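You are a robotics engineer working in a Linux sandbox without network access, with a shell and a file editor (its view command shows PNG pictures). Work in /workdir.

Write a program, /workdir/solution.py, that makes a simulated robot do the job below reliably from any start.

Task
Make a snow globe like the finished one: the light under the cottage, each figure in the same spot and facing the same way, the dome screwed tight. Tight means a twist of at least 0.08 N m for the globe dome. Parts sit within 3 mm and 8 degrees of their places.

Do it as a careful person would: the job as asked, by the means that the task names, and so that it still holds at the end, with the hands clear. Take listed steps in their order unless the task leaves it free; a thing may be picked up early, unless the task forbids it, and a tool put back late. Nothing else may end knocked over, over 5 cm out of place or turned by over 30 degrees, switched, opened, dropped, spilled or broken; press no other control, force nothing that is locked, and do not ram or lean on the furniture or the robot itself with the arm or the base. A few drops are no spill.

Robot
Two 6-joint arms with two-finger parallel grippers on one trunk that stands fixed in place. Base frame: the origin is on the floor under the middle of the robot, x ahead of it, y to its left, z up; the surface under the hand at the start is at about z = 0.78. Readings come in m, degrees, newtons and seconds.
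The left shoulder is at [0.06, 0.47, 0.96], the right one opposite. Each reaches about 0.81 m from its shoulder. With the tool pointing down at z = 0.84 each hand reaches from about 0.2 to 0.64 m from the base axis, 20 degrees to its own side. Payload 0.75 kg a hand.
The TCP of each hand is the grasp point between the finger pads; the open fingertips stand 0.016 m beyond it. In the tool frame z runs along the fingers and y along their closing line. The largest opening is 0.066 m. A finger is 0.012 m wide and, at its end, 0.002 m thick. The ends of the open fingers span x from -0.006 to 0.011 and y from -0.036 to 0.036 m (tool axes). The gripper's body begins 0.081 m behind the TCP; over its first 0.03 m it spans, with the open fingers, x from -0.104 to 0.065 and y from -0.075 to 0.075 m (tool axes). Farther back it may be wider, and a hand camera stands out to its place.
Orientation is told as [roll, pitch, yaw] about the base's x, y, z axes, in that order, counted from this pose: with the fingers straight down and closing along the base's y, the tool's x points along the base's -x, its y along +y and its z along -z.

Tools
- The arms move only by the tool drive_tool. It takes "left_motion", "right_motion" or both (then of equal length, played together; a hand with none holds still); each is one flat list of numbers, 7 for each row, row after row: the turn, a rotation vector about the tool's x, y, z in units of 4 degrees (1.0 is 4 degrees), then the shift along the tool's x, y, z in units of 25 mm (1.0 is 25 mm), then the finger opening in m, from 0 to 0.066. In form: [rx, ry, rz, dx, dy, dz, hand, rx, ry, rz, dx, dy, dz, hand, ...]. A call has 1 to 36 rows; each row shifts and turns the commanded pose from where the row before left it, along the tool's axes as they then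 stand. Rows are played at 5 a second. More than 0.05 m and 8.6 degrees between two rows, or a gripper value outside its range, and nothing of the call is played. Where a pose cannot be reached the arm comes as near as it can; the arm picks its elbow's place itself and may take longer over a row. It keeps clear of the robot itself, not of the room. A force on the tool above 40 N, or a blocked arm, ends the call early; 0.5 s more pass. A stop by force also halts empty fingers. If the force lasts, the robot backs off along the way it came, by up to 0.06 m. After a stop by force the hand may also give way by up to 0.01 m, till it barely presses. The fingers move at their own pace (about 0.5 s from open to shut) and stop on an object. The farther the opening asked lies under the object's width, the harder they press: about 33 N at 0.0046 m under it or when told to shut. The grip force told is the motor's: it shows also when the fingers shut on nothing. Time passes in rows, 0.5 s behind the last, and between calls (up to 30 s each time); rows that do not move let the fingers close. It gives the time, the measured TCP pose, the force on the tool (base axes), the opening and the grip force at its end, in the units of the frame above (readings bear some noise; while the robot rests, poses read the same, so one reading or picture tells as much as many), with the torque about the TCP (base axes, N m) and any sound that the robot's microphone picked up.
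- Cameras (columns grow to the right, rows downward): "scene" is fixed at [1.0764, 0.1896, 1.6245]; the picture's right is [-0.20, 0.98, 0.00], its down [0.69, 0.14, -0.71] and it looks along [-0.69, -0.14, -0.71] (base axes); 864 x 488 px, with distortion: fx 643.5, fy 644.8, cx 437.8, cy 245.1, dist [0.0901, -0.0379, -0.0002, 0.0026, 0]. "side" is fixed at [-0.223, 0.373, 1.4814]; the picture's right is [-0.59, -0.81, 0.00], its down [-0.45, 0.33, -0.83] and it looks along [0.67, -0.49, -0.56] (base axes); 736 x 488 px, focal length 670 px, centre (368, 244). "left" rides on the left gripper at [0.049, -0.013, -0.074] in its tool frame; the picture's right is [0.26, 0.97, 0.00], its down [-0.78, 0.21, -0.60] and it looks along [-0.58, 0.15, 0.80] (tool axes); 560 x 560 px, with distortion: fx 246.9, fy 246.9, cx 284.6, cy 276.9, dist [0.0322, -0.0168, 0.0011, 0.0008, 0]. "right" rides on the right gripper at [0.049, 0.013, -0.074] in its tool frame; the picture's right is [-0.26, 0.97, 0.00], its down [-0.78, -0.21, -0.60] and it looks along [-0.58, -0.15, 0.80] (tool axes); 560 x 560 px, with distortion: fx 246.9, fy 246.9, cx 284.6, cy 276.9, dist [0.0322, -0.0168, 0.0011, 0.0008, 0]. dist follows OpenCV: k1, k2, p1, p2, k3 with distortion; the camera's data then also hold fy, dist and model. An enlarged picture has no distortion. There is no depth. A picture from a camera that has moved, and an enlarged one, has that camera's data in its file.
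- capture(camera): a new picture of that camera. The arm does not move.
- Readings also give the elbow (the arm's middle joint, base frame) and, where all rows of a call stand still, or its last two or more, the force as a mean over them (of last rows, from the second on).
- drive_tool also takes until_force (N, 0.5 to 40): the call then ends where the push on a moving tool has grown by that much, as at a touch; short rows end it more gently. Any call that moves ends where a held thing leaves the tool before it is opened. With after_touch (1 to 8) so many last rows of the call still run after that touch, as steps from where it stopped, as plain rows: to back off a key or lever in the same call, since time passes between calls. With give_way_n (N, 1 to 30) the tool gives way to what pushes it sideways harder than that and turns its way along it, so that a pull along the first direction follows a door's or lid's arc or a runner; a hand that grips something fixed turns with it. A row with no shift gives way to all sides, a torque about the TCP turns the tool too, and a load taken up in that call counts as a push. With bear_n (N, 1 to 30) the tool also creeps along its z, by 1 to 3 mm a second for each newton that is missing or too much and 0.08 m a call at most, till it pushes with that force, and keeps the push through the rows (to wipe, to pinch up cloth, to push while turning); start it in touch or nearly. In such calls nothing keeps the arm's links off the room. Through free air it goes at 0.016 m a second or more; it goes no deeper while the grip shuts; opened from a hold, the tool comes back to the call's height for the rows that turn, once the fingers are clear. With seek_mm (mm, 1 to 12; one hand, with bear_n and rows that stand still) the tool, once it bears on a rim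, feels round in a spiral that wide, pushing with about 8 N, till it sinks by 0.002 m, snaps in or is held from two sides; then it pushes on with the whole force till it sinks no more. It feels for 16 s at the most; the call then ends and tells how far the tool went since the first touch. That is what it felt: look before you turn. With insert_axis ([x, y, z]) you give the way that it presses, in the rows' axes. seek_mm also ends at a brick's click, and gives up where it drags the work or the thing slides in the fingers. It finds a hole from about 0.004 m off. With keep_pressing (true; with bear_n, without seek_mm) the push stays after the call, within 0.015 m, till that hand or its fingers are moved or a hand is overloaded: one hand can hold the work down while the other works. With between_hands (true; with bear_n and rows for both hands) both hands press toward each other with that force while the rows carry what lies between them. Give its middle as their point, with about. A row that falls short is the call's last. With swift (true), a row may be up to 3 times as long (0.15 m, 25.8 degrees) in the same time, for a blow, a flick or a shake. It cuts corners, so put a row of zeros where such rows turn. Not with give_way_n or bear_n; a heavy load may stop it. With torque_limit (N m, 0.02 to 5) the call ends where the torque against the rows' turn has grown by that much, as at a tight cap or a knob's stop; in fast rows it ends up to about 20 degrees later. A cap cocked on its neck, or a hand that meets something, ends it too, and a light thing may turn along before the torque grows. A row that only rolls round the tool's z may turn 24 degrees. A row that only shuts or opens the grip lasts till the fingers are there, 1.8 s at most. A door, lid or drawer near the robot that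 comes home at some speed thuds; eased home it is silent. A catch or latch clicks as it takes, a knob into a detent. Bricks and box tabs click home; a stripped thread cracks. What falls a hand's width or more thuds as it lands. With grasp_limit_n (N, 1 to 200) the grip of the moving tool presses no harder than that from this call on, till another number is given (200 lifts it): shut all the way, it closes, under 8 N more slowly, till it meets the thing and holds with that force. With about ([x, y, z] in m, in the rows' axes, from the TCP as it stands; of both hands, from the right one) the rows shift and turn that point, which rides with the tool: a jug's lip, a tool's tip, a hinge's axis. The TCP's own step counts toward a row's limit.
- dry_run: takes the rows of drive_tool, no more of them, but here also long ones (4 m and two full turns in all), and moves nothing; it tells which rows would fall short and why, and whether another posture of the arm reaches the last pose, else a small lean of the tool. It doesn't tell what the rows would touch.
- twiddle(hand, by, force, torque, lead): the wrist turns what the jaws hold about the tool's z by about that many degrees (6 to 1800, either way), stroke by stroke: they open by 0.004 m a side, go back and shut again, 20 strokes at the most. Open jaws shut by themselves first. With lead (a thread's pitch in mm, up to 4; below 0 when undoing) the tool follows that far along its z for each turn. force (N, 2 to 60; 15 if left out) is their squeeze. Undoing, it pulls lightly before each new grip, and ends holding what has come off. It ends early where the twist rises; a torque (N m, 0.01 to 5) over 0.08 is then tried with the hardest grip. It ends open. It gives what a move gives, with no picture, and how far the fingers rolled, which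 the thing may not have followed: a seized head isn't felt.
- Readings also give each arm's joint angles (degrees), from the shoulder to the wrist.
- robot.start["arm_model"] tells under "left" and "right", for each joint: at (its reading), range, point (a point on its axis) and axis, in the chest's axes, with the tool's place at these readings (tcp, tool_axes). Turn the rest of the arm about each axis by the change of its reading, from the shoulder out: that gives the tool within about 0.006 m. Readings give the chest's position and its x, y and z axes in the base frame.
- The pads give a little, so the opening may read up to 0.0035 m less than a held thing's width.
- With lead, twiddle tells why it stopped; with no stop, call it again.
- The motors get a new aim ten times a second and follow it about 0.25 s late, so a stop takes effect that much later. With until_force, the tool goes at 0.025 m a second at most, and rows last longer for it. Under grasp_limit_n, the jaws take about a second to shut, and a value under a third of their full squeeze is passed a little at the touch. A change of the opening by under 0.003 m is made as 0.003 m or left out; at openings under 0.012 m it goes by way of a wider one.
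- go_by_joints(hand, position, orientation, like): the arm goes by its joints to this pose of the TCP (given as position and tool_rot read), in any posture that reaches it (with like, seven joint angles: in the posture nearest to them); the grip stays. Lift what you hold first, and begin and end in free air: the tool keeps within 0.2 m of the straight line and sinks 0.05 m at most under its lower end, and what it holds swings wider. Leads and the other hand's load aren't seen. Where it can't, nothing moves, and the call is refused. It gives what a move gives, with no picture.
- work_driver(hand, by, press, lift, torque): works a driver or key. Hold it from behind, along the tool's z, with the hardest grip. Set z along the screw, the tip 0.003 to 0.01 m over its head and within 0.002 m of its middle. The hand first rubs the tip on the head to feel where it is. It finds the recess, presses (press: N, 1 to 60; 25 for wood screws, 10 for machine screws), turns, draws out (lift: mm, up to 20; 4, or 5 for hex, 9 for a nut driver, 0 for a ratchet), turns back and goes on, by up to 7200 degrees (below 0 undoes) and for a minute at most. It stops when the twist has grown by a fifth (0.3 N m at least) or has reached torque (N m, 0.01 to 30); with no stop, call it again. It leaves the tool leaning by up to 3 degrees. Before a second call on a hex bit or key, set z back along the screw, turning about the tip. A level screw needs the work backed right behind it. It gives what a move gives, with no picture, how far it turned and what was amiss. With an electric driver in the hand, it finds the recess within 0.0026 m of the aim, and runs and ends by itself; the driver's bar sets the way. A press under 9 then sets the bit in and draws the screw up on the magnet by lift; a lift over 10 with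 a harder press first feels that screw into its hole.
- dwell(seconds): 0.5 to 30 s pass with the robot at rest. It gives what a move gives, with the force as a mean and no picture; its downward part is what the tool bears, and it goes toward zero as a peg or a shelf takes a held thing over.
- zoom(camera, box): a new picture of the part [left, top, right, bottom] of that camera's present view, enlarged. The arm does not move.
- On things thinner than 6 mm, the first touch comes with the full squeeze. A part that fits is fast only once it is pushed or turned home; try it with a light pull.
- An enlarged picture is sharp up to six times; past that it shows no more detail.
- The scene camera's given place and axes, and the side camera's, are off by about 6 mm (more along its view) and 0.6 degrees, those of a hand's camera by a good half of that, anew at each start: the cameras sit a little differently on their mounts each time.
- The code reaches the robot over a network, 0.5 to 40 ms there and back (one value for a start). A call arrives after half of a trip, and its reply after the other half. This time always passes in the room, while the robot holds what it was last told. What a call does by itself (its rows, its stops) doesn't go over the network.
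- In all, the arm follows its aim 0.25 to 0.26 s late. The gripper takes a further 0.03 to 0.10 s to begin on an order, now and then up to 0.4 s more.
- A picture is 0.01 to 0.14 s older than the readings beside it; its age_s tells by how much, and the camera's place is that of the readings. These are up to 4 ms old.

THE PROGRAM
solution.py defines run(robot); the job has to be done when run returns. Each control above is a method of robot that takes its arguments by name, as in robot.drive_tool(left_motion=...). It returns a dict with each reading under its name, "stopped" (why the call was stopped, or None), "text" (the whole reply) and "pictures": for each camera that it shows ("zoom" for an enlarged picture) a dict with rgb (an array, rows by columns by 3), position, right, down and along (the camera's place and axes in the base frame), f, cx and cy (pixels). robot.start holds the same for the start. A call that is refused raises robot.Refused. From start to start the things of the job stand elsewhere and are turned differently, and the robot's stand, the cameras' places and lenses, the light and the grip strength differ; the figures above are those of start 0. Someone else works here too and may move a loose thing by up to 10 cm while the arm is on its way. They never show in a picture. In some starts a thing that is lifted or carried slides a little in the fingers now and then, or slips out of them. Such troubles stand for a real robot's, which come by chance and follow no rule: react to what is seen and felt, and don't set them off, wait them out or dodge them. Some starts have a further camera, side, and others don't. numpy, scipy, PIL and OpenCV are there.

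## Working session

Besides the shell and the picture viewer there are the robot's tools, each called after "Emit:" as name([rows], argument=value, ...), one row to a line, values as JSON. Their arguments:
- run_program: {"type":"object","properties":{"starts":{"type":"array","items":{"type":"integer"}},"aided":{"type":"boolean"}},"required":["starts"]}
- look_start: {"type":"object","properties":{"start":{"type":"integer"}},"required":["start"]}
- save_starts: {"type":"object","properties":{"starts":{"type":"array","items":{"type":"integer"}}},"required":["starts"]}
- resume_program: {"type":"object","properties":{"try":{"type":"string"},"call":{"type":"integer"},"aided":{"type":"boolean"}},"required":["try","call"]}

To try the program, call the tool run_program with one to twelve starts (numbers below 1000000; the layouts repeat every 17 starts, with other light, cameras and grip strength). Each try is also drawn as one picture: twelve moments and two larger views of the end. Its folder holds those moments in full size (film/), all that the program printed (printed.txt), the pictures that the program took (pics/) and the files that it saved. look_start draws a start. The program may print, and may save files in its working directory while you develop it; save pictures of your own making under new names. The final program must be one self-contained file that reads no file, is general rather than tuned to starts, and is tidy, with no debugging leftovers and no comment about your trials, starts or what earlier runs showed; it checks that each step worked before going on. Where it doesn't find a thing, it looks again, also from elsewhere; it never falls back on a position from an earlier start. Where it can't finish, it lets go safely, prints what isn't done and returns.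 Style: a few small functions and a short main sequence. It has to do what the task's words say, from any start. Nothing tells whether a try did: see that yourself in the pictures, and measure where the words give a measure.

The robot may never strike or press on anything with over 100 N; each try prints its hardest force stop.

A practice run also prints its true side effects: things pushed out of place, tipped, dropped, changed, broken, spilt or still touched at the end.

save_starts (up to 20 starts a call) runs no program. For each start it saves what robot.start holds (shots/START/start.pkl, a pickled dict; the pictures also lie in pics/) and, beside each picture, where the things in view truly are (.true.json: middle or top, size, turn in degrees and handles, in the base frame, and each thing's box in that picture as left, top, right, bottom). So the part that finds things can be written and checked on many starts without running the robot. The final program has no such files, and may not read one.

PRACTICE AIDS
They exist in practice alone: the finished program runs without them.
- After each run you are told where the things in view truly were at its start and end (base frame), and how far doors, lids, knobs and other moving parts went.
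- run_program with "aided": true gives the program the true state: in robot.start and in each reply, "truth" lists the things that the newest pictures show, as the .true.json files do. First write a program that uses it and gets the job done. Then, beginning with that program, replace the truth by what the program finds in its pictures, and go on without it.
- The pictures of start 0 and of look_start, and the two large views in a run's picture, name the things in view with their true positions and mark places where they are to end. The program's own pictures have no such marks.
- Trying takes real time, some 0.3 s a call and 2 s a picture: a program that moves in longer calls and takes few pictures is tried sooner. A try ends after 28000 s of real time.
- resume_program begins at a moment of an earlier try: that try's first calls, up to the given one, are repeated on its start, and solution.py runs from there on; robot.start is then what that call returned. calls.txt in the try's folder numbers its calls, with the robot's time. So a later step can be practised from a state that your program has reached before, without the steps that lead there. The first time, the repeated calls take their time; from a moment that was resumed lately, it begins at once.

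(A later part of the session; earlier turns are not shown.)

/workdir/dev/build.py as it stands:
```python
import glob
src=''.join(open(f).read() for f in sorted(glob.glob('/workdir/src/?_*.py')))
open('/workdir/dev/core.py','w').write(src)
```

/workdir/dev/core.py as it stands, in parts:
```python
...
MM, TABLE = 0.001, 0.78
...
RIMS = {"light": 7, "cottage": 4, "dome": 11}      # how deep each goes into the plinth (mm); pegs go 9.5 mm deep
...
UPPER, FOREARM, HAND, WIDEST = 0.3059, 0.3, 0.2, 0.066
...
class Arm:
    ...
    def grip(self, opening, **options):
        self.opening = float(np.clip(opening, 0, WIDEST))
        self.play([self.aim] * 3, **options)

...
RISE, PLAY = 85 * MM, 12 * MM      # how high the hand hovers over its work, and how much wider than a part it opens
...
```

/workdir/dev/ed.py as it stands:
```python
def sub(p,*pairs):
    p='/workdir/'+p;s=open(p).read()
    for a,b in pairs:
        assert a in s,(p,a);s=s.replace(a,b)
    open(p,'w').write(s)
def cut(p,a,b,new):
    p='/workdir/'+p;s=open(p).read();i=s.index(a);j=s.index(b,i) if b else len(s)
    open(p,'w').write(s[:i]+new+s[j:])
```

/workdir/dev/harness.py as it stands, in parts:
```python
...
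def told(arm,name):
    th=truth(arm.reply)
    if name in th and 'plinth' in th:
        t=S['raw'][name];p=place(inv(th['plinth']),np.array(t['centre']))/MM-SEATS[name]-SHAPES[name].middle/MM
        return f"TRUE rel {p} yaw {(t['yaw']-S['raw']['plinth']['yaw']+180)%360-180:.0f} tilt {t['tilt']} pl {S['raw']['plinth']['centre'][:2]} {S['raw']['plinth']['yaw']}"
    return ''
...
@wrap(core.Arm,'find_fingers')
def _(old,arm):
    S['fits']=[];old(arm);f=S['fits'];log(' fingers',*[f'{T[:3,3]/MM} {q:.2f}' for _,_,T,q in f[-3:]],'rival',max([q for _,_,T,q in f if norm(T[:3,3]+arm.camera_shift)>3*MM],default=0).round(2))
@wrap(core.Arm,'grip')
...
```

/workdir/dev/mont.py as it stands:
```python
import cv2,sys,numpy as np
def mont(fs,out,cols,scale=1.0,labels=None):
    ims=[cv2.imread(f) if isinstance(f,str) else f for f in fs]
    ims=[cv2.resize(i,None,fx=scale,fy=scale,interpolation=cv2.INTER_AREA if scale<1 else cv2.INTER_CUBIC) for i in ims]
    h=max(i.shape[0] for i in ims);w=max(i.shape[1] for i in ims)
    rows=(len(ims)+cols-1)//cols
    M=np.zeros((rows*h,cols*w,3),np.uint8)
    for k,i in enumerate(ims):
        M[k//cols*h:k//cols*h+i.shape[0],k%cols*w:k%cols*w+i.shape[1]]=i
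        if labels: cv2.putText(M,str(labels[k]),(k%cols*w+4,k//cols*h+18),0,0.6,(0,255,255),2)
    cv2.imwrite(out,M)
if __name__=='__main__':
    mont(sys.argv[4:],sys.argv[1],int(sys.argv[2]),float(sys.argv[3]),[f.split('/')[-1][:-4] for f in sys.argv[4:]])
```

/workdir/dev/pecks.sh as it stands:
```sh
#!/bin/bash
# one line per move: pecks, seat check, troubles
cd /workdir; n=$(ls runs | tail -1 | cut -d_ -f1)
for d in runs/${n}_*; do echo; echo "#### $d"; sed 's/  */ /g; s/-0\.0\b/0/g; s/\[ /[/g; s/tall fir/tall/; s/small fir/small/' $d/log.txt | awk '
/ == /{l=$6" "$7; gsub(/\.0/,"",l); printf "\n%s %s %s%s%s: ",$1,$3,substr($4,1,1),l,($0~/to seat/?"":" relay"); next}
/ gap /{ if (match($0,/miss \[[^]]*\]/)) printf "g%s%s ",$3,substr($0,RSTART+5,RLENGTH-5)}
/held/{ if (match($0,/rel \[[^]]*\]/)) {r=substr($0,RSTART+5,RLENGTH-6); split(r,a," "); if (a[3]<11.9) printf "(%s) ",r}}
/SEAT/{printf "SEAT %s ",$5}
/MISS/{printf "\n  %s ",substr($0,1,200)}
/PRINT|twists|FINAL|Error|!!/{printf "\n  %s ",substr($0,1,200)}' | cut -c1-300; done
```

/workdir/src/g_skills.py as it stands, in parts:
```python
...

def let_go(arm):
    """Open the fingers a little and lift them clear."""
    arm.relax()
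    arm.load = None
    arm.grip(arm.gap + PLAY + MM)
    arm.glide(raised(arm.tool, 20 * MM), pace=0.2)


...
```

```bash
cd /workdir; dev/pecks.sh | grep -v "twists [0-9-]"; grep -h SURVEY runs/051_*/log.txt | cut -c1-330
```

```text
#### runs/051_start227

9 light r[10 10]: 
43 light r[10 10]: g14.4[0.6 -0.7 0.4] (-0.5 -0.4 1.0) (-0.4 0 0.5) SEAT 0.73 
107 cottage r[11 10]: g36.9[-0.2 -0.3 0.1] (-1.5 -0.4 9.7) (0.9 1.0 2.1) (0 0.2 -0.3) SEAT 0.82 
199 deer l[10 10] relay: 
218 deer l[10 10] relay: g7.4[0.3 -0.1 -0.8] 
269 deer r[20 20]: g7.5[1.6 1.7 2.6] (-0.8 0.5 2.5) (-0.1 -0.1 1.4) SEAT 0.57 
343 small l[20 20]: g20.3[1.7 0.8 0.9] (2.4 -0.1 9.1) (0.7 -0.4 8.0) (0.1 -0.5 -0.1) SEAT 0.67 
440 lantern l[40 40]: g12.1[-0.7 0.4 0.8] (0.7 1.4 8.9) (0.2 0 5.1) (0.3 0.4 0.3) SEAT 0.75 
532 tall l[30 30] relay: g24.4[-0.1 -0.2 0.6] 
589 tall r[10 10]: g24.6[0.1 0.1 1.0] (-0.5 -0.2 2.0) (-0.5 -0.2 0.3) SEAT 0.77 
655 dome r[10 10]: g24.4[-0.5 -0.1 -0.3] (-0.3 0.4 6.7) (-0.3 0.4 6.7) SEAT 0.45 g24.4[0.1 0.3 1.4] 
   878 twists height 0.1 
   885 PRINT The snow globe is finished. 
   885 FINAL lig ok cot ok tal ok sma ok dee ok lan ok dom ok plinth [0.4, -0.074] 90.0 

#### runs/051_start229

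9 light r[29 30]: 
45 light r[29 30]: g14.6[0.8 0.2 0.6] (3.8 16.4 11.2) (-0.6 3.3 5.8) (0.0 0 2.7) (-0.4 0.9 2.6) SEAT 0.59 
130 cottage l[21 20] relay: 
149 cottage l[21 20] relay: g36.1[-0.5 -0.2 -1.8] 
201 cottage r[40 40]: g36.7[0.0 -0.1 -0.5] (0.1 -0.8 10.0) (-2.2 1.1 3.5) (-2.1 0.7 9.9) (0.4 2.0 1.7) (0.2 2.2 2.1) (-0.1 1.1 9.6) (0.1 1.6 1.5) (-0.2 1.3 1.1) SEAT 0.62 
331 deer l[40 40]: g7.6[-0.2 -0.9 0.7] (0.3 -0.2 5.3) (0.0 -0.1 0.5) SEAT 0.67 
392 small r[20 20]: g18.5[0.3 -0.9 -0.4] (0.4 -0.3 3.0) (0.3 -0.3 3.0) SEAT 0.74 
448 lantern l[10 10] relay: g12.3[-0.7 0.4 0.5] 
496 lantern r[20 20]: g12.6[0.8 -0.3 -0.1] (-1.0 1.2 8.4) (-0.3 -0.1 5.8) (-0.3 0.5 5.7) (-0.3 -0.1 5.7) (-0.3 0.6 5.6) (0.3 0.5 5.6) (-0.4 0.5 5.6) (-0.4 -0.1 5.6) (-0.4 0.6 5.6) (-0.4 -0.1 5.6) (-0.3 0.6 5.7) (-0.4 0.0 5.7) (-0.3 0.4 5.8) (0.4 -0.4 6.0) (-0.3 0.5 5.9) (-0.9 1.1 8.5) (-1.0 1.3 9.0)
   678 PRINT Trying again: the lantern has turned too far between the fingers 
712 lantern r[20 20]: 
736 lantern r[20 20]: g12.3[0.3 0.5 0.4] (0.5 -0.1 0.5) (0.2 0.3 -0.3) SEAT 0.90 
802 tall l[40 40]: g24.1[-0.2 -0.5 -1.0] (-0.4 -0.2 2.6) (0.1 0.0 0) SEAT 0.80 
879 dome r[30 30]: g24.9[0.3 0.1 -0.7] (0.3 -0.6 8.9) (0.5 -0.6 8.9) (0.6 -0.1 9.1) (0.2 0.6 9.9) (0.1 -0.3 9.4) (-1.2 1.7 9.5) (-0.4 0.8 9.7) (0.2 0.6 10.2) (1.2 -0.9 9.1) (0.8 0.7 9.1) (-1.3 4.4 11.8) (0.2 -0.3 8.2) (0.5 -0.5 8.6) SEAT 0.55 g24.9[0.6 0.4 2.7] 
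   1368 twists height 1.3 
   1373 PRINT The snow globe is finished. 
   1373 FINAL lig ok cot ok tal ok sma ok dee ok lan ok dom ok plinth [0.499, -0.118] -83.0 

#### runs/051_start231

9 light l[40 40]: 
41 light l[20 20] relay: g14.4[-0.6 0.5 -1.1] 
90 light r[10 10]: 
109 light r[10 10]: g14.5[0.2 -0.6 -0.3] (-0.1 -0.2 1.3) (-0.4 0.5 -1.1) 
   167 PRINT Trying again: the plinth is not where it was 
   204 !! heard: thud 
   204 SURVEY v35 pli MISS15 | lig MISS36 | pli MISS18 | lig MISS43 | pli MISS21 | lig MISS25 | pli 81 0.403,-0.117,0 y-37 | lig 66 0.647,0.117,8 tilt90 
204 no p  relay: 
   204 PRINT Trying again: the light cannot be brought to its place by either hand 
   229 SURVEY v40 tal 83 0.495,0.036,15 tilt97 | sma 83 0.500,-0.146,14 tilt100 | lig MISS36 | lig MISS22 | lig 68 0.661,0.093,8 tilt90 
229 no p  relay: 
   229 PRINT Trying again: the light cannot be brought to its place by either hand 
   251 SURVEY v43 lig MISS34 | lig MISS29 | lig 56 0.660,0.092,8 tilt90 
251 no p  relay: 
   251 PRINT Trying again: the light cannot be brought to its place by either hand 
   284 SURVEY v47 lig MISS35 | lig MISS36 | lig MISS45 | lig 55 0.647,0.118,8 tilt90 
284 no p  relay: 
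   284 PRINT Trying again: the light cannot be brought to its place by either hand 
   326 SURVEY v52 lig MISS34 | lig MISS37 | lig MISS47 | lig MISS48 | lig MISS37 
   326 PRINT Trying again: the light or the plinth is nowhere to be seen 
   359 SURVEY v57 lig MISS33 | lig MISS36 | lig MISS45 | lig MISS47 | lig MISS48 
   359 PRINT Trying again: the light or the plinth is nowhere to be seen 
   392 SURVEY v62 lig MISS33 | lig MISS22 | lig MISS46 | lig MISS47 | lig MISS42 
   392 PRINT Trying again: the light or the plinth is nowhere to be seen 
   424 SURVEY v67 lig MISS34 | lig MISS23 | lig MISS46 | lig MISS16 | lig MISS43 
   424 PRINT Trying again: the light or the plinth is nowhere to be seen 
   456 SURVEY v72 lig MISS32 | lig MISS37 | lig MISS47 | lig MISS43 | lig MISS44 
   456 PRINT Trying again: the light or the plinth is nowhere to be seen 
   490 SURVEY v77 lig MISS33 | lig MISS22 | lig MISS48 | lig MISS45 | lig MISS48 
   490 PRINT Trying again: the light or the plinth is nowhere to be seen 
   523 SURVEY v82 lig MISS34 | lig MISS25 | lig MISS47 | lig MISS43 | lig MISS42 
   523 PRINT Trying again: the light or the plinth is nowhere to be seen 
   556 SURVEY v87 lig MISS32 | lig MISS27 | lig MISS49 | lig MISS49 | lig MISS40 
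   556 PRINT Trying again: the light or the plinth is nowhere to be seen 
   588 SURVEY v92 lig MISS34 | lig MISS34 | lig MISS46 | lig MISS46 | lig MISS50 
   588 PRINT Trying again: the light or the plinth is nowhere to be seen 
   621 SURVEY v97 lig MISS34 | lig MISS35 | lig MISS47 | lig MISS45 | lig MISS37 
   621 PRINT Trying again: the light or the plinth is nowhere to be seen 
   654 SURVEY v102 lig MISS35 | lig MISS30 | lig MISS46 | lig MISS43 | lig MISS43 
   654 PRINT Trying again: the light or the plinth is nowhere to be seen 
   687 SURVEY v107 lig MISS34 | lig MISS43 | lig MISS49 | lig MISS45 | lig MISS34 
   687 PRINT Trying again: the light or the plinth is nowhere to be seen 
   719 SURVEY v112 lig MISS35 | lig MISS22 | lig MISS47 | lig MISS45 | lig MISS44 
   719 PRINT Trying again: the light or the plinth is nowhere to be seen 
   752 SURVEY v117 lig MISS33 | lig MISS34 | lig MISS45 | lig MISS48 | lig MISS35 
   752 PRINT Trying again: the light or the plinth is nowhere to be seen 
   784 SURVEY v122 lig MISS33 | lig MISS35 | lig MISS49 | lig MISS42 | lig MISS46 
   784 PRINT Trying again: the light or the plinth is nowhere to be seen 
   817 SURVEY v127 lig MISS34 | lig MISS36 | lig MISS49 | lig MISS44 | lig MISS48 
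   817 PRINT Trying again: the light or the plinth is nowhere to be seen 
   817 PRINT Not done: light, cottage, deer, small, lantern, tall, dome, screwing 
   817 FINAL lig BAD [55.4 295.4 -23.0] yaw -174 tilt 90 cot BAD [-252.8 95.2 -32.5] yaw -124 tilt 0 tal BAD [-10.0 203.5 -53.2] yaw 24 tilt 97 sma BAD [34.7 46.0 -43.2] yaw -136 tilt 100 dee BAD [-135. 

#### runs/051_start232

8 light l[19 20]: 
38 light l[19 20]: g14.4[0.5 0.3 0.2] (-0.4 -1.6 11.2) (-0.6 -0.6 1.8) (-0.7 -0.6 1.1) SEAT 0.65 
106 cottage l[20 20]: g30.4[-0.5 -0.2 1.0] (-0.7 -0.1 9.2) (-0.4 -0.1 -0.4) (-0.2 0 -0.5) SEAT 0.61 
173 deer l[20 20]: g7.2[0.2 0.2 0.7] (-1.1 -0.6 3.3) (-0.2 -0.5 0.0) SEAT 0.67 
238 small l[30 30] relay: g20.1[0.3 -0.7 1.2] 
289 small r[10 10]: 
312 small r[10 10]: g20.1[0.3 -0.2 0.9] (0.1 -0.4 3.0) (-0.7 0.3 0.1) SEAT 0.73 
373 lantern l[20 20]: g12.2[0.5 -0.5 0.0] (0.1 0.6 3.9) (-0.2 0.5 1.5) SEAT 0.79 
445 tall l[20 20]: g24.3[-0.1 0.4 1.7] (-2.0 -0.5 9.2) (-2.5 -0.3 9.3) (-0.1 0.3 1.7) (0.7 0.5 -0.1) SEAT 0.78 
550 dome r[10 10]: g24.3[0.6 -0.2 -0.1] (0.3 2.9 11.4) (0.3 -0.4 6.7) (0.2 -0.3 6.8) SEAT 0.57 g24.3[-2.4 1.5 2.7] 
   812 twists height -1.3 
   820 PRINT The snow globe is finished. 
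   820 FINAL lig ok cot ok tal ok sma ok dee ok lan ok dom ok plinth [0.349, -0.05] -86.0 
    9 SURVEY v10 pli 67 0.405,-0.058,0 y89 | sam 47 0.381,-0.423,0 y-10 | dom 54 0.375,-0.244,0 | boa 88 0.341,0.114,1 y88 | cot 100 0.240,0.117,0 y-37 | tal 87 0.513,0.006,0 | sma 86 0.551,0.137,0 | lan 77 0.377,0.166,6 | dee 79 0.306,0.114,6 y-92 | lig 94 0.293,-0.038,0
    9 SURVEY v10 pli 68 0.492,-0.075,0 y-86 | sam 51 0.449,-0.425,1 y0 | dom 74 0.528,-0.240,0 | boa 82 0.458,0.121,0 y89 | cot 95 0.512,0.068,16 y50 | tal 90 0.616,0.084,0 | sma 86 0.435,-0.211,0 | lan 83 0.493,0.175,6 | dee 78 0.422,0.121,6 y-91 | lig 87 0.365,0.094,0
   45 SURVEY v13 dom 71 0.514,-0.286,0
  712 SURVEY v96 lan 74 0.407,-0.217,0
    9 SURVEY v10 pli 68 0.340,-0.186,1 y2 | sam 61 0.387,-0.536,0 y0 | dom 66 0.371,-0.373,0 | boa 77 0.376,0.043,1 y97 | cot 87 0.279,0.126,0 y19 | tal 92 0.480,-0.011,0 | sma 83 0.356,-0.080,0 | lan 90 0.401,0.101,6 | dee 77 0.340,0.038,6 y-82 | lig 89 0.409,0.160,0
   90 SURVEY v15 lig 72 0.386,-0.013,16
  109 SURVEY v18 lig 72 0.386,-0.013,16
  204 SURVEY v35 pli MISS15 | lig MISS36 | pli MISS18 | lig MISS43 | pli MISS21 | lig MISS25 | pli 81 0.403,-0.117,0 y-37 | lig 66 0.647,0.117,8 tilt90
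  229 SURVEY v40 tal 83 0.495,0.036,15 tilt97 | sma 83 0.500,-0.146,14 tilt100 | lig MISS36 | lig MISS22 | lig 68 0.661,0.093,8 tilt90
  251 SURVEY v43 lig MISS34 | lig MISS29 | lig 56 0.660,0.092,8 tilt90
  284 SURVEY v47 lig MISS35 | lig MISS36 | lig MISS45 | lig 55 0.647,0.118,8 tilt90
  326 SURVEY v52 lig MISS34 | lig MISS37 | lig MISS47 | lig MISS48 | lig MISS37
  359 SURVEY v57 lig MISS33 | lig MISS36 | lig MISS45 | lig MISS47 | lig MISS48
  392 SURVEY v62 lig MISS33 | lig MISS22 | lig MISS46 | lig MISS47 | lig MISS42
  424 SURVEY v67 lig MISS34 | lig MISS23 | lig MISS46 | lig MISS16 | lig MISS43
  456 SURVEY v72 lig MISS32 | lig MISS37 | lig MISS47 | lig MISS43 | lig MISS44
  490 SURVEY v77 lig MISS33 | lig MISS22 | lig MISS48 | lig MISS45 | lig MISS48
  523 SURVEY v82 lig MISS34 | lig MISS25 | lig MISS47 | lig MISS43 | lig MISS42
  556 SURVEY v87 lig MISS32 | lig MISS27 | lig MISS49 | lig MISS49 | lig MISS40
  588 SURVEY v92 lig MISS34 | lig MISS34 | lig MISS46 | lig MISS46 | lig MISS50
  621 SURVEY v97 lig MISS34 | lig MISS35 | lig MISS47 | lig MISS45 | lig MISS37
  654 SURVEY v102 lig MISS35 | lig MISS30 | lig MISS46 | lig MISS43 | lig MISS43
  687 SURVEY v107 lig MISS34 | lig MISS43 | lig MISS49 | lig MISS45 | lig MISS34
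  719 SURVEY v112 lig MISS35 | lig MISS22 | lig MISS47 | lig MISS45 | lig MISS44
  752 SURVEY v117 lig MISS33 | lig MISS34 | lig MISS45 | lig MISS48 | lig MISS35
  784 SURVEY v122 lig MISS33 | lig MISS35 | lig MISS49 | lig MISS42 | lig MISS46
  817 SURVEY v127 lig MISS34 | lig MISS36 | lig MISS49 | lig MISS44 | lig MISS48
    8 SURVEY v10 pli 64 0.350,-0.041,0 y-79 | sam 52 0.409,-0.388,0 y10 | dom 69 0.376,-0.206,0 | boa 61 0.347,0.156,0 y90 | cot 97 0.361,0.125,16 y-133 | tal 90 0.264,0.151,0 | sma 86 0.497,0.166,0 | lan 81 0.383,0.211,6 | dee 80 0.313,0.156,6 y-90 | lig 83 0.251,0.281,0
```

```bash
cd /workdir; sed 's/  */ /g' runs/051_start231/log.txt | awk '$1>=0 && $1<=204' | cut -c1-260; ls runs/051_start231 | head -60 | tr '\n' ' '
```

```text
 0 CP 0 survey
 9 SURVEY v10 pli 68 0.340,-0.186,1 y2 | sam 61 0.387,-0.536,0 y0 | dom 66 0.371,-0.373,0 | boa 77 0.376,0.043,1 y97 | cot 87 0.279,0.126,0 y19 | tal 92 0.480,-0.011,0 | sma 83 0.356,-0.080,0 | lan 90 0.401,0.101,6 | dee 77 0.340,0.038,6 y-82 | lig 89 0.409,0.
 9 == light left lean [40.0 40.0] w 0.016 from [0.409, 0.16, 0.78] to seat 1.0s
 34 fingers [-2.0 2.2 -2.1] 0.60 [-1.8 2.4 -1.6] 0.69 [-1.7 2.2 -1.7] 0.71 rival 0.6
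 34 v11 board 0.97 shift [6.3 7.0] [ 0.0 0.0 -0.6 -0.5 0.6 -3.2]
 34 v12 board 0.99 shift [-0.4 0.1] [ 0.0 0.0 -0.7 0.0 0.0 -0.0]
 34 prepared left cam [ 1.8 -2.2 1.7] off [ 0.0 0.1 -0.1 0.0 -3.7 0.0] sh [5.9 7.2 0.0]
 34 CP 29 survey
 41 == light left lean [20.0 20.0] w 0.016 from [0.409, 0.16, 0.78] to [0.38, -0.012, 0.796] 1.0s
 47 v13 light 0.90 shift [-8.1 -0.0] [ 0.0 0.0 2.3 -1.0 -0.8 -4.8]
 55 v14 light 0.87 shift [-0.2 -1.3] [ 0.0 0.0 -0.7 -0.4 -0.2 -0.7]
 58 gap 14.4 F 24.3 miss [-0.6 0.5 -1.1] trim [ 2.6 -1.8 4.1]
 82 before letting go TRUE rel [ 55.1 151.2 -9.0] yaw -150 tilt 0 pl [0.322, -0.198] 2.0
 82 after TRUE rel [ 55.1 151.2 -9.0] yaw -150 tilt 0 pl [0.322, -0.198] 2.0
 84 CP 50 survey
 90 SURVEY v15 lig 72 0.386,-0.013,16
 90 == light right lean [10.0 10.0] w 0.016 from [0.386, -0.013, 0.796] to seat 0.2s
 101 fingers [-5.0 -0.2 2.4] 0.66 [-5.0 -0.3 2.7] 0.72 [-5.0 -0.2 2.5] 0.74 rival 0.64
 101 v16 plinth 0.74 shift [22.2 8.3] [ 0.0 0.0 -0.5 -0.4 0.5 -0.1]
 101 v17 plinth 0.71 shift [ 0.1 -0.2] [ 0.0 0.0 -0.2 -0.0 -0.0 -0.0]
 101 prepared right cam [ 5.0 0.2 -2.5] off [ 0.0 0.0 0.0 2.3 -0.1 0.2] sh [22.4 8.1 0.0]
 101 CP 69 survey
 109 SURVEY v18 lig 72 0.386,-0.013,16
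 109 == light right lean [10.0 10.0] w 0.016 from [0.386, -0.013, 0.796] to seat 0.2s
 116 v19 light 0.69 shift [-3.0 -1.7] [ 0.0 0.0 -0.6 -0.1 -0.1 -4.1]
 125 v20 light 0.68 shift [ 0.4 -0.2] [ 0.0 0.0 -0.6 -0.3 -0.0 -0.5]
 128 gap 14.5 F 24.1 miss [ 0.2 -0.6 -0.3] trim [1.0 1.5 3.2]
 138 v21 plinth 0.72 shift [0.7 1.8] held 0.66 moved 0.4,0.7 rel [-0.5 1.7 83.9] tilt [ 1.1 -0.6] Fz -2.4 miss [ 0.2 -0.6 -0.3] then [ -46.6 -151.6 93.7]
 144 v22 plinth 0.71 shift [ 0.6 -0.0] held 0.57 moved 0.9,0.6 rel [-0.5 0.5 45.0] tilt [0.1 0.3] Fz 5.8 miss [-0.0 0.4 0.3] then [0.0 0.0 0.0]
 147 v23 plinth 0.69 shift [ 0.0 -0.4] held 0.60 moved 0.6,0.7 rel [ 0.2 0.2 13.0] tilt [-0.5 -0.2] Fz 6.2 miss [0.3 0.3 0.3] then [0.0 0.0 0.0]
 151 v24 plinth 0.68 shift [-0.5 0.0] held 0.50 moved 0.2,0.9 rel [-0.1 -0.2 1.3] tilt [ 1.4 -0.3] Fz 5.7 miss [-0.3 -0.4 0.7] then [ 0.9 -0.2 -9.6]
 152 v25 plinth 0.68 shift [0.1 0.1] held 0.45 moved 0.4,0.5 rel [-0.4 0.5 -1.1] tilt [ 1.0 -0.4] Fz 13.1 miss [-0.3 -0.4 0.7] then [ 0.4 0.3 -11.9]
 161 before letting go TRUE rel [ 0.8 -0.0 -0.0] yaw -100 tilt 1 pl [0.322, -0.199] 2.0
 161 after TRUE rel [ 0.2 0.0 -0.0] yaw -107 tilt 0 pl [0.322, -0.202] 3.0
 162 v26 plinth 0.19 shift [0.0 0.0] [ 2.0 1.0 2.5 0.3 -1.7 11.2]
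 162 v27 plinth 0.19 shift [0.0 0.0] [ 2.0 1.0 2.5 0.3 -1.7 11.2]
 167 PRINT Trying again: the plinth is not where it was
 167 CP 109 survey
 204 !! heard: thud
 204 SURVEY v35 pli MISS15 | lig MISS36 | pli MISS18 | lig MISS43 | pli MISS21 | lig MISS25 | pli 81 0.403,-0.117,0 y-37 | lig 66 0.647,0.117,8 tilt90
 204 == no plan light
 204 PRINT Trying again: the light cannot be brought to its place by either hand
 204 CP 139 survey
calls.txt cp0.pkl cp109.pkl cp139.pkl cp165.pkl cp190.pkl cp218.pkl cp253.pkl cp288.pkl cp29.pkl cp323.pkl cp357.pkl cp390.pkl cp426.pkl cp458.pkl cp493.pkl cp50.pkl cp528.pkl cp563.pkl cp597.pkl cp632.pkl cp664.pkl cp69.pkl cp698.pkl cp731.pkl dump.pkl film film.png log.txt pics printed.txt solution.py v001_findplinth.jpg v002_findsample.jpg v003_finddome.jpg v004_findboard.jpg v005_findcottage.jpg v006_findtallfir.jpg v007_findsmallfir.jpg v008_findlantern.jpg v009_finddeer.jpg v010_findlight.jpg v011_board.jpg v012_board.jpg v013_light.jpg v014_light.jpg v015_findlight.jpg v016_plinth.jpg v017_plinth.jpg v018_findlight.jpg v019_light.jpg v020_light.jpg v021_plinth.jpg v022_plinth.jpg v023_plinth.jpg v024_plinth.jpg v025_plinth.jpg v026_plinth.jpg v027_plinth.jpg v028_findplinth.jpg 
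```

View /workdir/runs/051_start231/film.png

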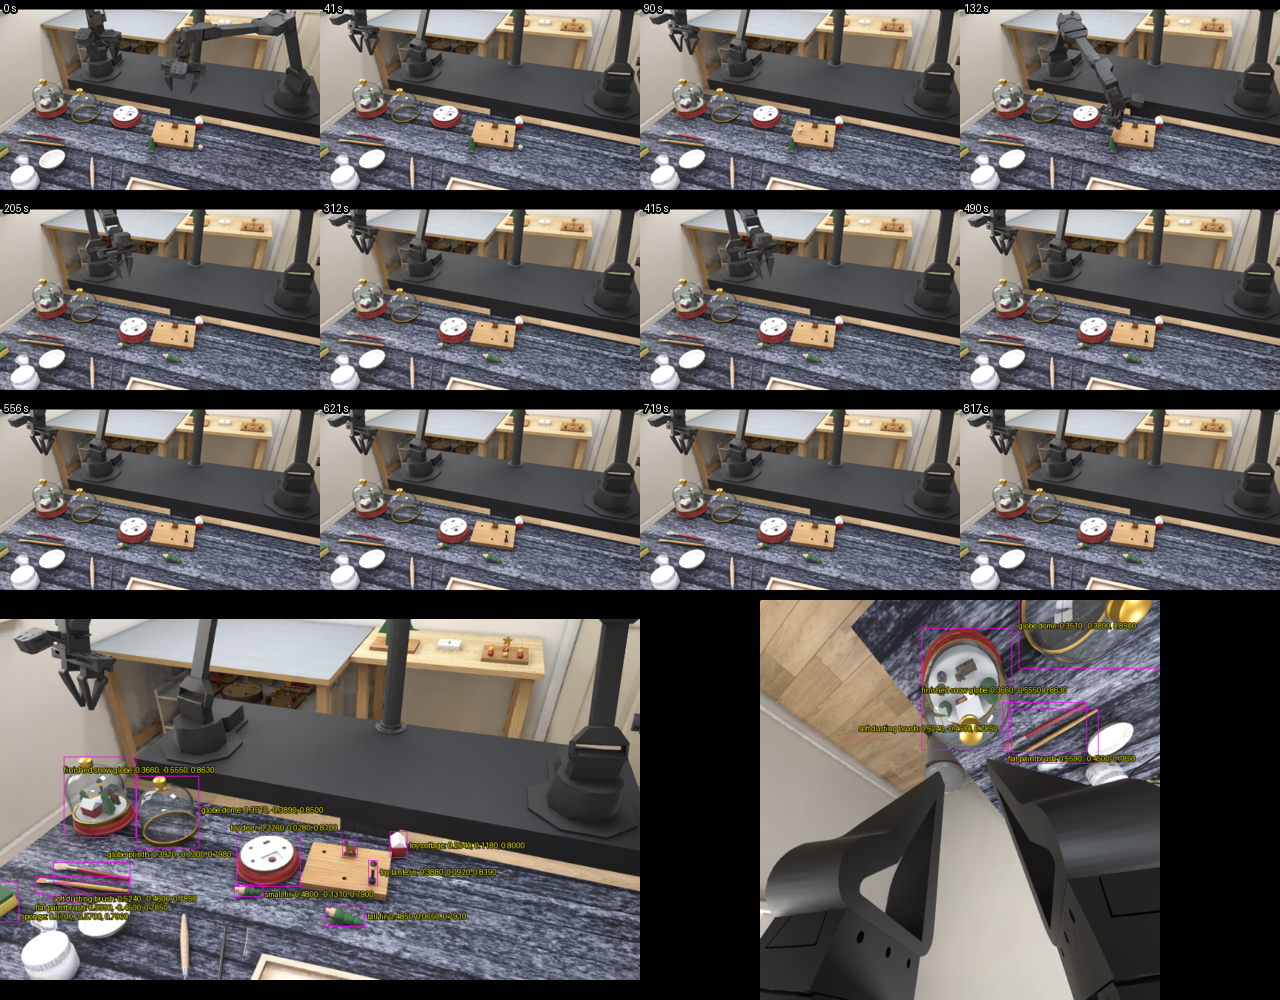

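```bash
cd /workdir; python3 dev/mont.py dev/m1.png 3 0.8 runs/051_start231/v025*.jpg runs/051_start231/v026*.jpg runs/051_start231/v028*.jpg; sed -n 98,116p runs/051_start231/calls.txt | tr -s ' \n' ' '; echo; grep -h -A1 "before letting go" runs/04[5-9]_*/log.txt runs/05*/log.txt | wc -l; for f in runs/04[3-9]_*/log.txt runs/05*/log.txt; do sed 's/  */ /g' $f | awk -v f=$(echo $f | cut -d/ -f2) '/== light/{on=1} /== cottage/{on=0} on && /before letting/{b=$0; sub(/.* pl /,"",b)} on && / after TRUE/{a=$0; sub(/.* pl /,"",a); if (a!=b) print f, b, "->", a}'; done
```

```text
98 150.7 s drive_tool 99 150.7 s zoom 100 152.3 s drive_tool 101 152.3 s zoom 102 153.5 s drive_tool 103 159.4 s drive_tool 104 161.3 s drive_tool 105 162.4 s drive_tool 106 162.4 s zoom 107 162.6 s zoom 108 163.8 s drive_tool 109 166.8 s drive_tool 110 173.2 s drive_tool 111 173.2 s capture 112 173.4 s zoom 113 173.4 s zoom 114 173.5 s zoom 115 173.5 s zoom 116 173.5 s zoom 
578
043_start210 [0.4, -0.074] 89.0 -> [0.4, -0.073] 89.0
044_start211 [0.367, -0.136] -1.0 -> [0.367, -0.135] -1.0
044_start215 [0.351, -0.046] -78.0 -> [0.353, -0.047] -61.0
045_start213 [0.454, -0.096] -86.0 -> [0.454, -0.095] -86.0
045_start215 [0.351, -0.046] -78.0 -> [0.35, -0.046] -78.0
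045_start216 [0.459, -0.079] 8.0 -> [0.459, -0.08] 8.0
046_start216 [0.459, -0.079] 8.0 -> [0.459, -0.08] 3.0
049_start226 [0.477, -0.115] 102.0 -> [0.475, -0.116] 102.0
049_start228 [0.366, -0.135] -1.0 -> [0.366, -0.135] 0.0
049_start233 [0.46, -0.079] 8.0 -> [0.458, -0.081] 0.0
050_start226 [0.476, -0.116] 102.0 -> [0.473, -0.117] 104.0
050_start241 [0.365, -0.176] 180.0 -> [0.365, -0.175] -180.0
051_start231 [0.322, -0.199] 2.0 -> [0.322, -0.202] 3.0
```

View /workdir/dev/m1.png

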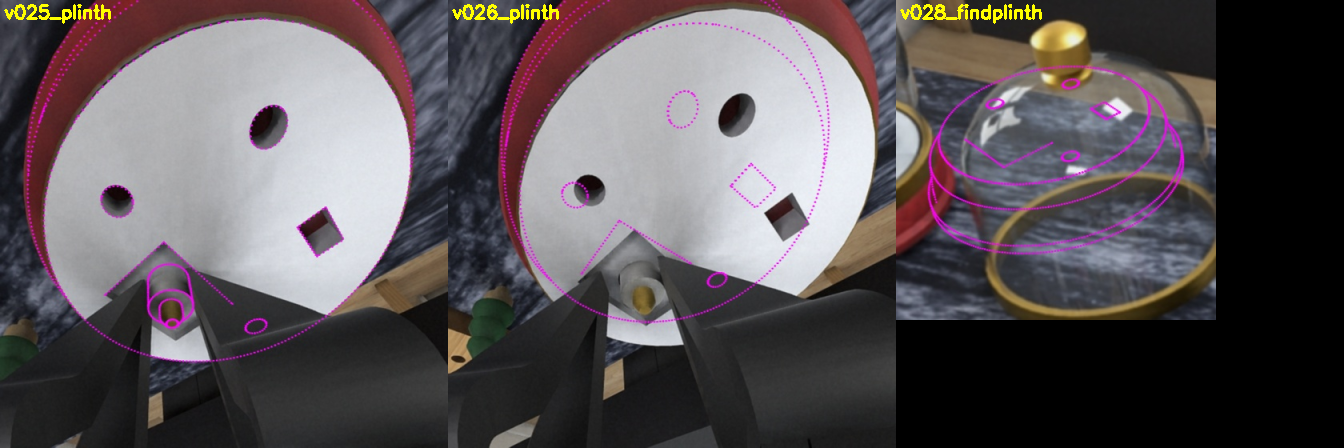

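```bash
cd /workdir/dev; cat > /tmp/e.py <<'EOF'
from ed import *
sub('src/g_skills.py',
('''def let_go(arm):
    """Open the fingers a little and lift them clear."""
''','''def let_go(arm, by=PLAY + MM):
    """Open the fingers a little and lift them clear."""
'''),
('''    arm.grip(arm.gap + PLAY + MM)
''','''    arm.grip(arm.gap + by)
'''),
('''    let_go(arm)
    arm.grip(min(arm.opening + 20 * MM, WIDEST) if name in ("cottage", "dome") else arm.opening)
''','''    if name == "light":
        let_go(arm, 5 * MM)                             # opened wider, the tips would jam in the cottage's recess
    else:
        let_go(arm)
    arm.grip(arm.opening + 20 * MM * (name in RIMS))
'''))
sub('dev/harness.py',
('''def _(old,arm):
    name=arm.load;x=told(arm,name) if name else '';old(arm)''','''def _(old,arm,*a):
    name=arm.load;x=told(arm,name) if name else '';old(arm,*a)'''))
EOF
PYTHONPATH=. python3 /tmp/e.py; python3 build.py; cd ..; cat dev/res.sh; dev/res.sh 051_start231 69 light; cat solution.py; sed 's/  */ /g' runs/051_start229/log.txt | awk '($1>=45 && $1<=130) || ($1>=520 && $1<=570)' | cut -c1-200
```

```text
#!/bin/bash
# res.sh folder call first [last]
cat > /workdir/solution.py <<F
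import sys; sys.path.insert(0,'/workdir/dev')
import harness
run=harness.part('$1',$2,['$3','${4:-screwing}'])
F
import sys; sys.path.insert(0,'/workdir/dev')
import harness
run=harness.part('051_start231',69,['light','screwing'])
 45 SURVEY v13 dom 71 0.514,-0.286,0
 45 == light right lean [29.0 30.0] w 0.016 from [0.365, 0.094, 0.78] to seat 0.2s
 53 v14 light 0.66 shift [-4.2 0.1] [ 0.0 0.0 2.2 -0.1 -1.1 8.1]
 62 v15 light 0.56 shift [-0.8 -2.1] [ 0.0 0.0 -0.4 0.1 -0.3 -0.3]
 66 gap 14.6 F 25.8 miss [0.8 0.2 0.6] trim [-0.4 2.2 5.7]
 76 v16 plinth 0.80 shift [0.9 5.2] held 0.28 moved 12.1,11.8 rel [ -3.5 -10.0 77.6] tilt [ 1.3 12.1] Fz -3.5 miss [0.8 0.2 0.6] then [ 146.9 -165.5 97.9]
 84 v17 plinth 0.77 shift [-1.7 0.1] held 0.27 moved 8.2,12.5 rel [ 0.4 -9.9 46.3] tilt [ 4.7 12.0] Fz 5.1 miss [0.2 0.4 2.1] then [0.0 0.0 0.0]
 92 v18 plinth 0.81 shift [-0.2 0.1] held 0.34 moved 19.4,14.4 rel [ 3.8 16.4 11.2] tilt [ -6.4 -12.1] Fz 6.5 miss [-0.9 -0.8 0.3] then [0.0 0.0 0.0]
 102 v19 plinth 0.77 shift [ 1.3 -1.0] held 0.40 moved 2.0,9.0 rel [-0.6 3.3 5.8] tilt [-0.1 -9.2] Fz 6.7 miss [ 0.0 0.1 -0.5] then [ 0.2 0.5 -6.8]
 106 v20 plinth 0.78 shift [ 0.3 -0.2] held 0.28 moved 0.3,0.9 rel [-2.0 3.4 15.3] tilt [-0.3 -9.7] Fz 5.0 miss [-0.1 1.4 2.2] then [0.0 0.0 0.0]
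 114 v21 plinth 0.77 shift [ 0.7 -0.6] held 0.39 moved 0.2,0.6 rel [ 0.0 -0.0 2.7] tilt [ 0.1 -0.4] Fz 7.8 miss [-0.2 -0.1 -0.1] then [-0.3 0.3 -8.5]
 116 v22 plinth 0.77 shift [-0.3 0.2] held 0.41 moved 0.2,0.2 rel [-0.4 0.9 2.6] tilt [-0.1 -0.7] Fz 11.7 miss [-0.2 -0.1 -0.1] then [ 1.6 0.4 -7.5]
 120 before letting go TRUE rel [-0.4 1.1 3.0] yaw -102 tilt 1 pl [0.491, -0.079] -86.0
 120 after TRUE rel [ 0.6 1.0 -0.0] yaw -103 tilt 0 pl [0.491, -0.079] -86.0
 122 v23 plinth 0.79 shift [0.3 0.1] [ 0.0 0.0 0.0 -0.0 -0.0 0.1]
 124 v24 SEAT light 0.59 [0.5 0.2 0.1] tilt 0.2 yaw 0.1
 124 CP 76 survey
 130 == cottage left lean [21.0 20.0] w 0.038 from [0.512, 0.068, 0.796] to [0.457, 0.066, 0.796] 2.8s
 521 v67 plinth 0.60 shift [-3.0 4.4] held 0.70 moved 3.9,1.5 rel [-0.1 -0.4 79.0] tilt [-1.9 0.5] Fz -0.9 miss [ 0.8 -0.3 -0.1] then [ 58.5 -109.8 104.6]
 528 v68 plinth 0.59 shift [ 0.4 -0.7] held 0.77 moved 0.5,0.3 rel [ 1.2 -0.4 43.8] tilt [0.0 0.1] Fz 5.5 miss [-0.1 -0.2 -1.4] then [0.0 0.0 0.0]
 534 v69 plinth 0.51 shift [-0.1 -0.4] held 0.79 moved 0.1,0.4 rel [-0.1 -2.0 14.8] tilt [0.4 0.5] Fz 6.4 miss [-1.7 0.5 -0.7] then [0.0 0.0 0.0]
 550 v70 plinth 0.48 shift [-0.2 -0.3] held 0.84 moved 0.4,0.4 rel [-1.0 1.2 8.4] tilt [0.2 0.4] Fz 10.8 miss [0.3 0.9 0.0] then [ 1.4 0.3 -4.3]
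 555 v71 plinth 0.55 shift [0.3 0.6] held 0.80 moved 0.4,0.3 rel [-2.0 2.6 16.9] tilt [0.1 0.6] Fz 5.6 miss [1.1 0.6 1.7] then [0.0 0.0 0.0]
 566 v72 plinth 0.47 shift [ 0.2 -0.2] held 0.82 moved 0.2,0.5 rel [-0.3 -0.1 5.8] tilt [0.3 1.1] Fz 6.3 miss [ 0.4 0.5 -0.4] then [-0.1 0.4 -6.6]
 568 v73 plinth 0.47 shift [-0.5 -0.5] held 0.84 moved 0.6,1.3 rel [-0.3 0.5 5.7] tilt [0.3 2.1] Fz 15.2 miss [ 0.4 0.5 -0.4] then [ 1.6 0.5 -6.5]
```

Emit:
resume_program(try="051_start231", call=69, aided=true)

```text
start 231: the program ran to its end; ended at 772 s after 340 calls; force stops 0; side effects: none; picture: runs/052_start231/film.png
truly, at the start (base frame, m): globe plinth middle [0.322, -0.198, 0.798], turned 2.0 degrees; button light middle [0.397, 0.151, 0.792], turned 161.0 degrees; toy cottage middle [0.264, 0.118, 0.8], turned -162.0 degrees; tall fir middle [0.467, -0.021, 0.818], turned 5.0 degrees; small fir middle [0.34, -0.09, 0.807], turned 153.0 degrees; toy deer middle [0.326, 0.028, 0.81], turned -83.0 degrees; toy lantern middle [0.388, 0.092, 0.819], turned -83.0 degrees; globe dome middle [0.351, -0.389, 0.85], turned -72.0 degrees; figure board middle [0.36, 0.033, 0.788], turned -83.0 degrees; clear wrapper middle [0.587, -0.078, 0.785], its own corners [[0.553, -0.074, 0.78], [0.561, -0.099, 0.78], [0.62, -0.075, 0.78], [0.615, -0.061, 0.781]], 72% lying open; fox card middle [0.579, 0.227, 0.781], turned -48.0 degrees; frosted paper sprig middle [0.604, 0.251, 0.78], turned 45.0 degrees; finished snow globe middle [0.366, -0.555, 0.863], turned -97.0 degrees; paper deer cutout middle [0.627, 0.232, 0.781], turned 23.0 degrees; fine paintbrush middle [0.65, -0.1, 0.783], turned 23.0 degrees; soft dusting brush middle [0.524, -0.46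, 0.785], turned -87.0 degrees
truly, at the end (base frame, m): globe plinth middle [0.323, -0.201, 0.798], turned -3.0 degrees; button light middle [0.324, -0.18, 0.817], turned -105.0 degrees; toy cottage middle [0.324, -0.18, 0.832], turned -3.0 degrees; tall fir middle [0.288, -0.192, 0.844], turned -5.0 degrees; small fir middle [0.359, -0.195, 0.833], turned -143.0 degrees; toy deer middle [0.309, -0.228, 0.83], turned -3.0 degrees; toy lantern middle [0.344, -0.232, 0.839], turned -1.0 degrees; globe dome middle [0.323, -0.201, 0.876], turned -93.0 degrees; finished snow globe middle [0.366, -0.555, 0.863], turned -97.0 degrees; soft dusting brush middle [0.524, -0.46, 0.785], turned -87.0 degrees; flat paintbrush middle [0.559, -0.45, 0.785], turned -82.0 degrees; greeting card middle [0.58, 0.58, 0.78], turned -84.0 degrees; foam tape roll middle [0.599, 0.409, 0.785], turned -90.0 degrees; sponge middle [0.67, -0.57, 0.796]
Trying again: the cottage faces the other way
The snow globe is finished.
```

```bash
cd /workdir; d=$(ls -d runs/* | tail -1); echo $d; sed 's/  */ /g' $d/log.txt | cut -c1-200 | tail -16
```

```text
runs/052_start231
 650 v71 dome 0.55 shift [0.2 0.0] [ 0.0 0.0 -0.1 -0.0 0.0 -0.1]
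 654 gap 24.4 F 24.0 miss [-0.6 0.7 -0.4] trim [ 1.2 -0.4 2.5]
 684 twists 2 6 -1 -1 3 6 5 5 6 4 5 2 0 -1 3 -4 4 6 -3 4 -1 1 -2 2 6 False Fz 17.4 dome 0.878 pl 1.0 [0.323, -0.199]
 698 v72 dome 0.58 shift [-0.6 0.1] [ 0.0 0.0 -3.1 0.0 -0.0 0.6]
 700 v73 dome 0.60 shift [0.5 0.3] [ 0.0 0.0 -0.5 -0.0 0.0 0.1]
 704 gap 24.4 F 23.8 miss [ 0.4 -0.7 -0.5] trim [0.9 0.5 3.6]
 729 twists 2 1 -1 5 4 8 1 2 2 7 6 4 5 -2 2 1 -1 2 -1 9 38 True Fz 21.3 dome 0.876 pl 0.0 [0.324, -0.199]
 742 v74 dome 0.59 shift [-1.4 0.4] [ 0.0 0.0 -2.4 -0.0 -0.0 4.8]
 744 v75 dome 0.61 shift [-0.0 0.2] [ 0.0 0.0 -0.0 -0.0 0.0 -0.2]
 751 gap 24.4 F 24.1 miss [-0.3 -0.1 -0.3] trim [1.5 0.2 4.9]
 756 twists 22 29 36 True Fz 22.8 dome 0.876 pl -3.0 [0.323, -0.201]
 761 v76 dome 0.59 shift [0.9 1.6] [ 0.0 0.0 -0.2 -0.0 0.0 -2.7]
 765 twists height 0.8
 772 PRINT The snow globe is finished.
 772 FINAL lig ok cot ok tal ok sma ok dee ok lan ok dom ok plinth [0.323, -0.201] -3.0
 772 END
```

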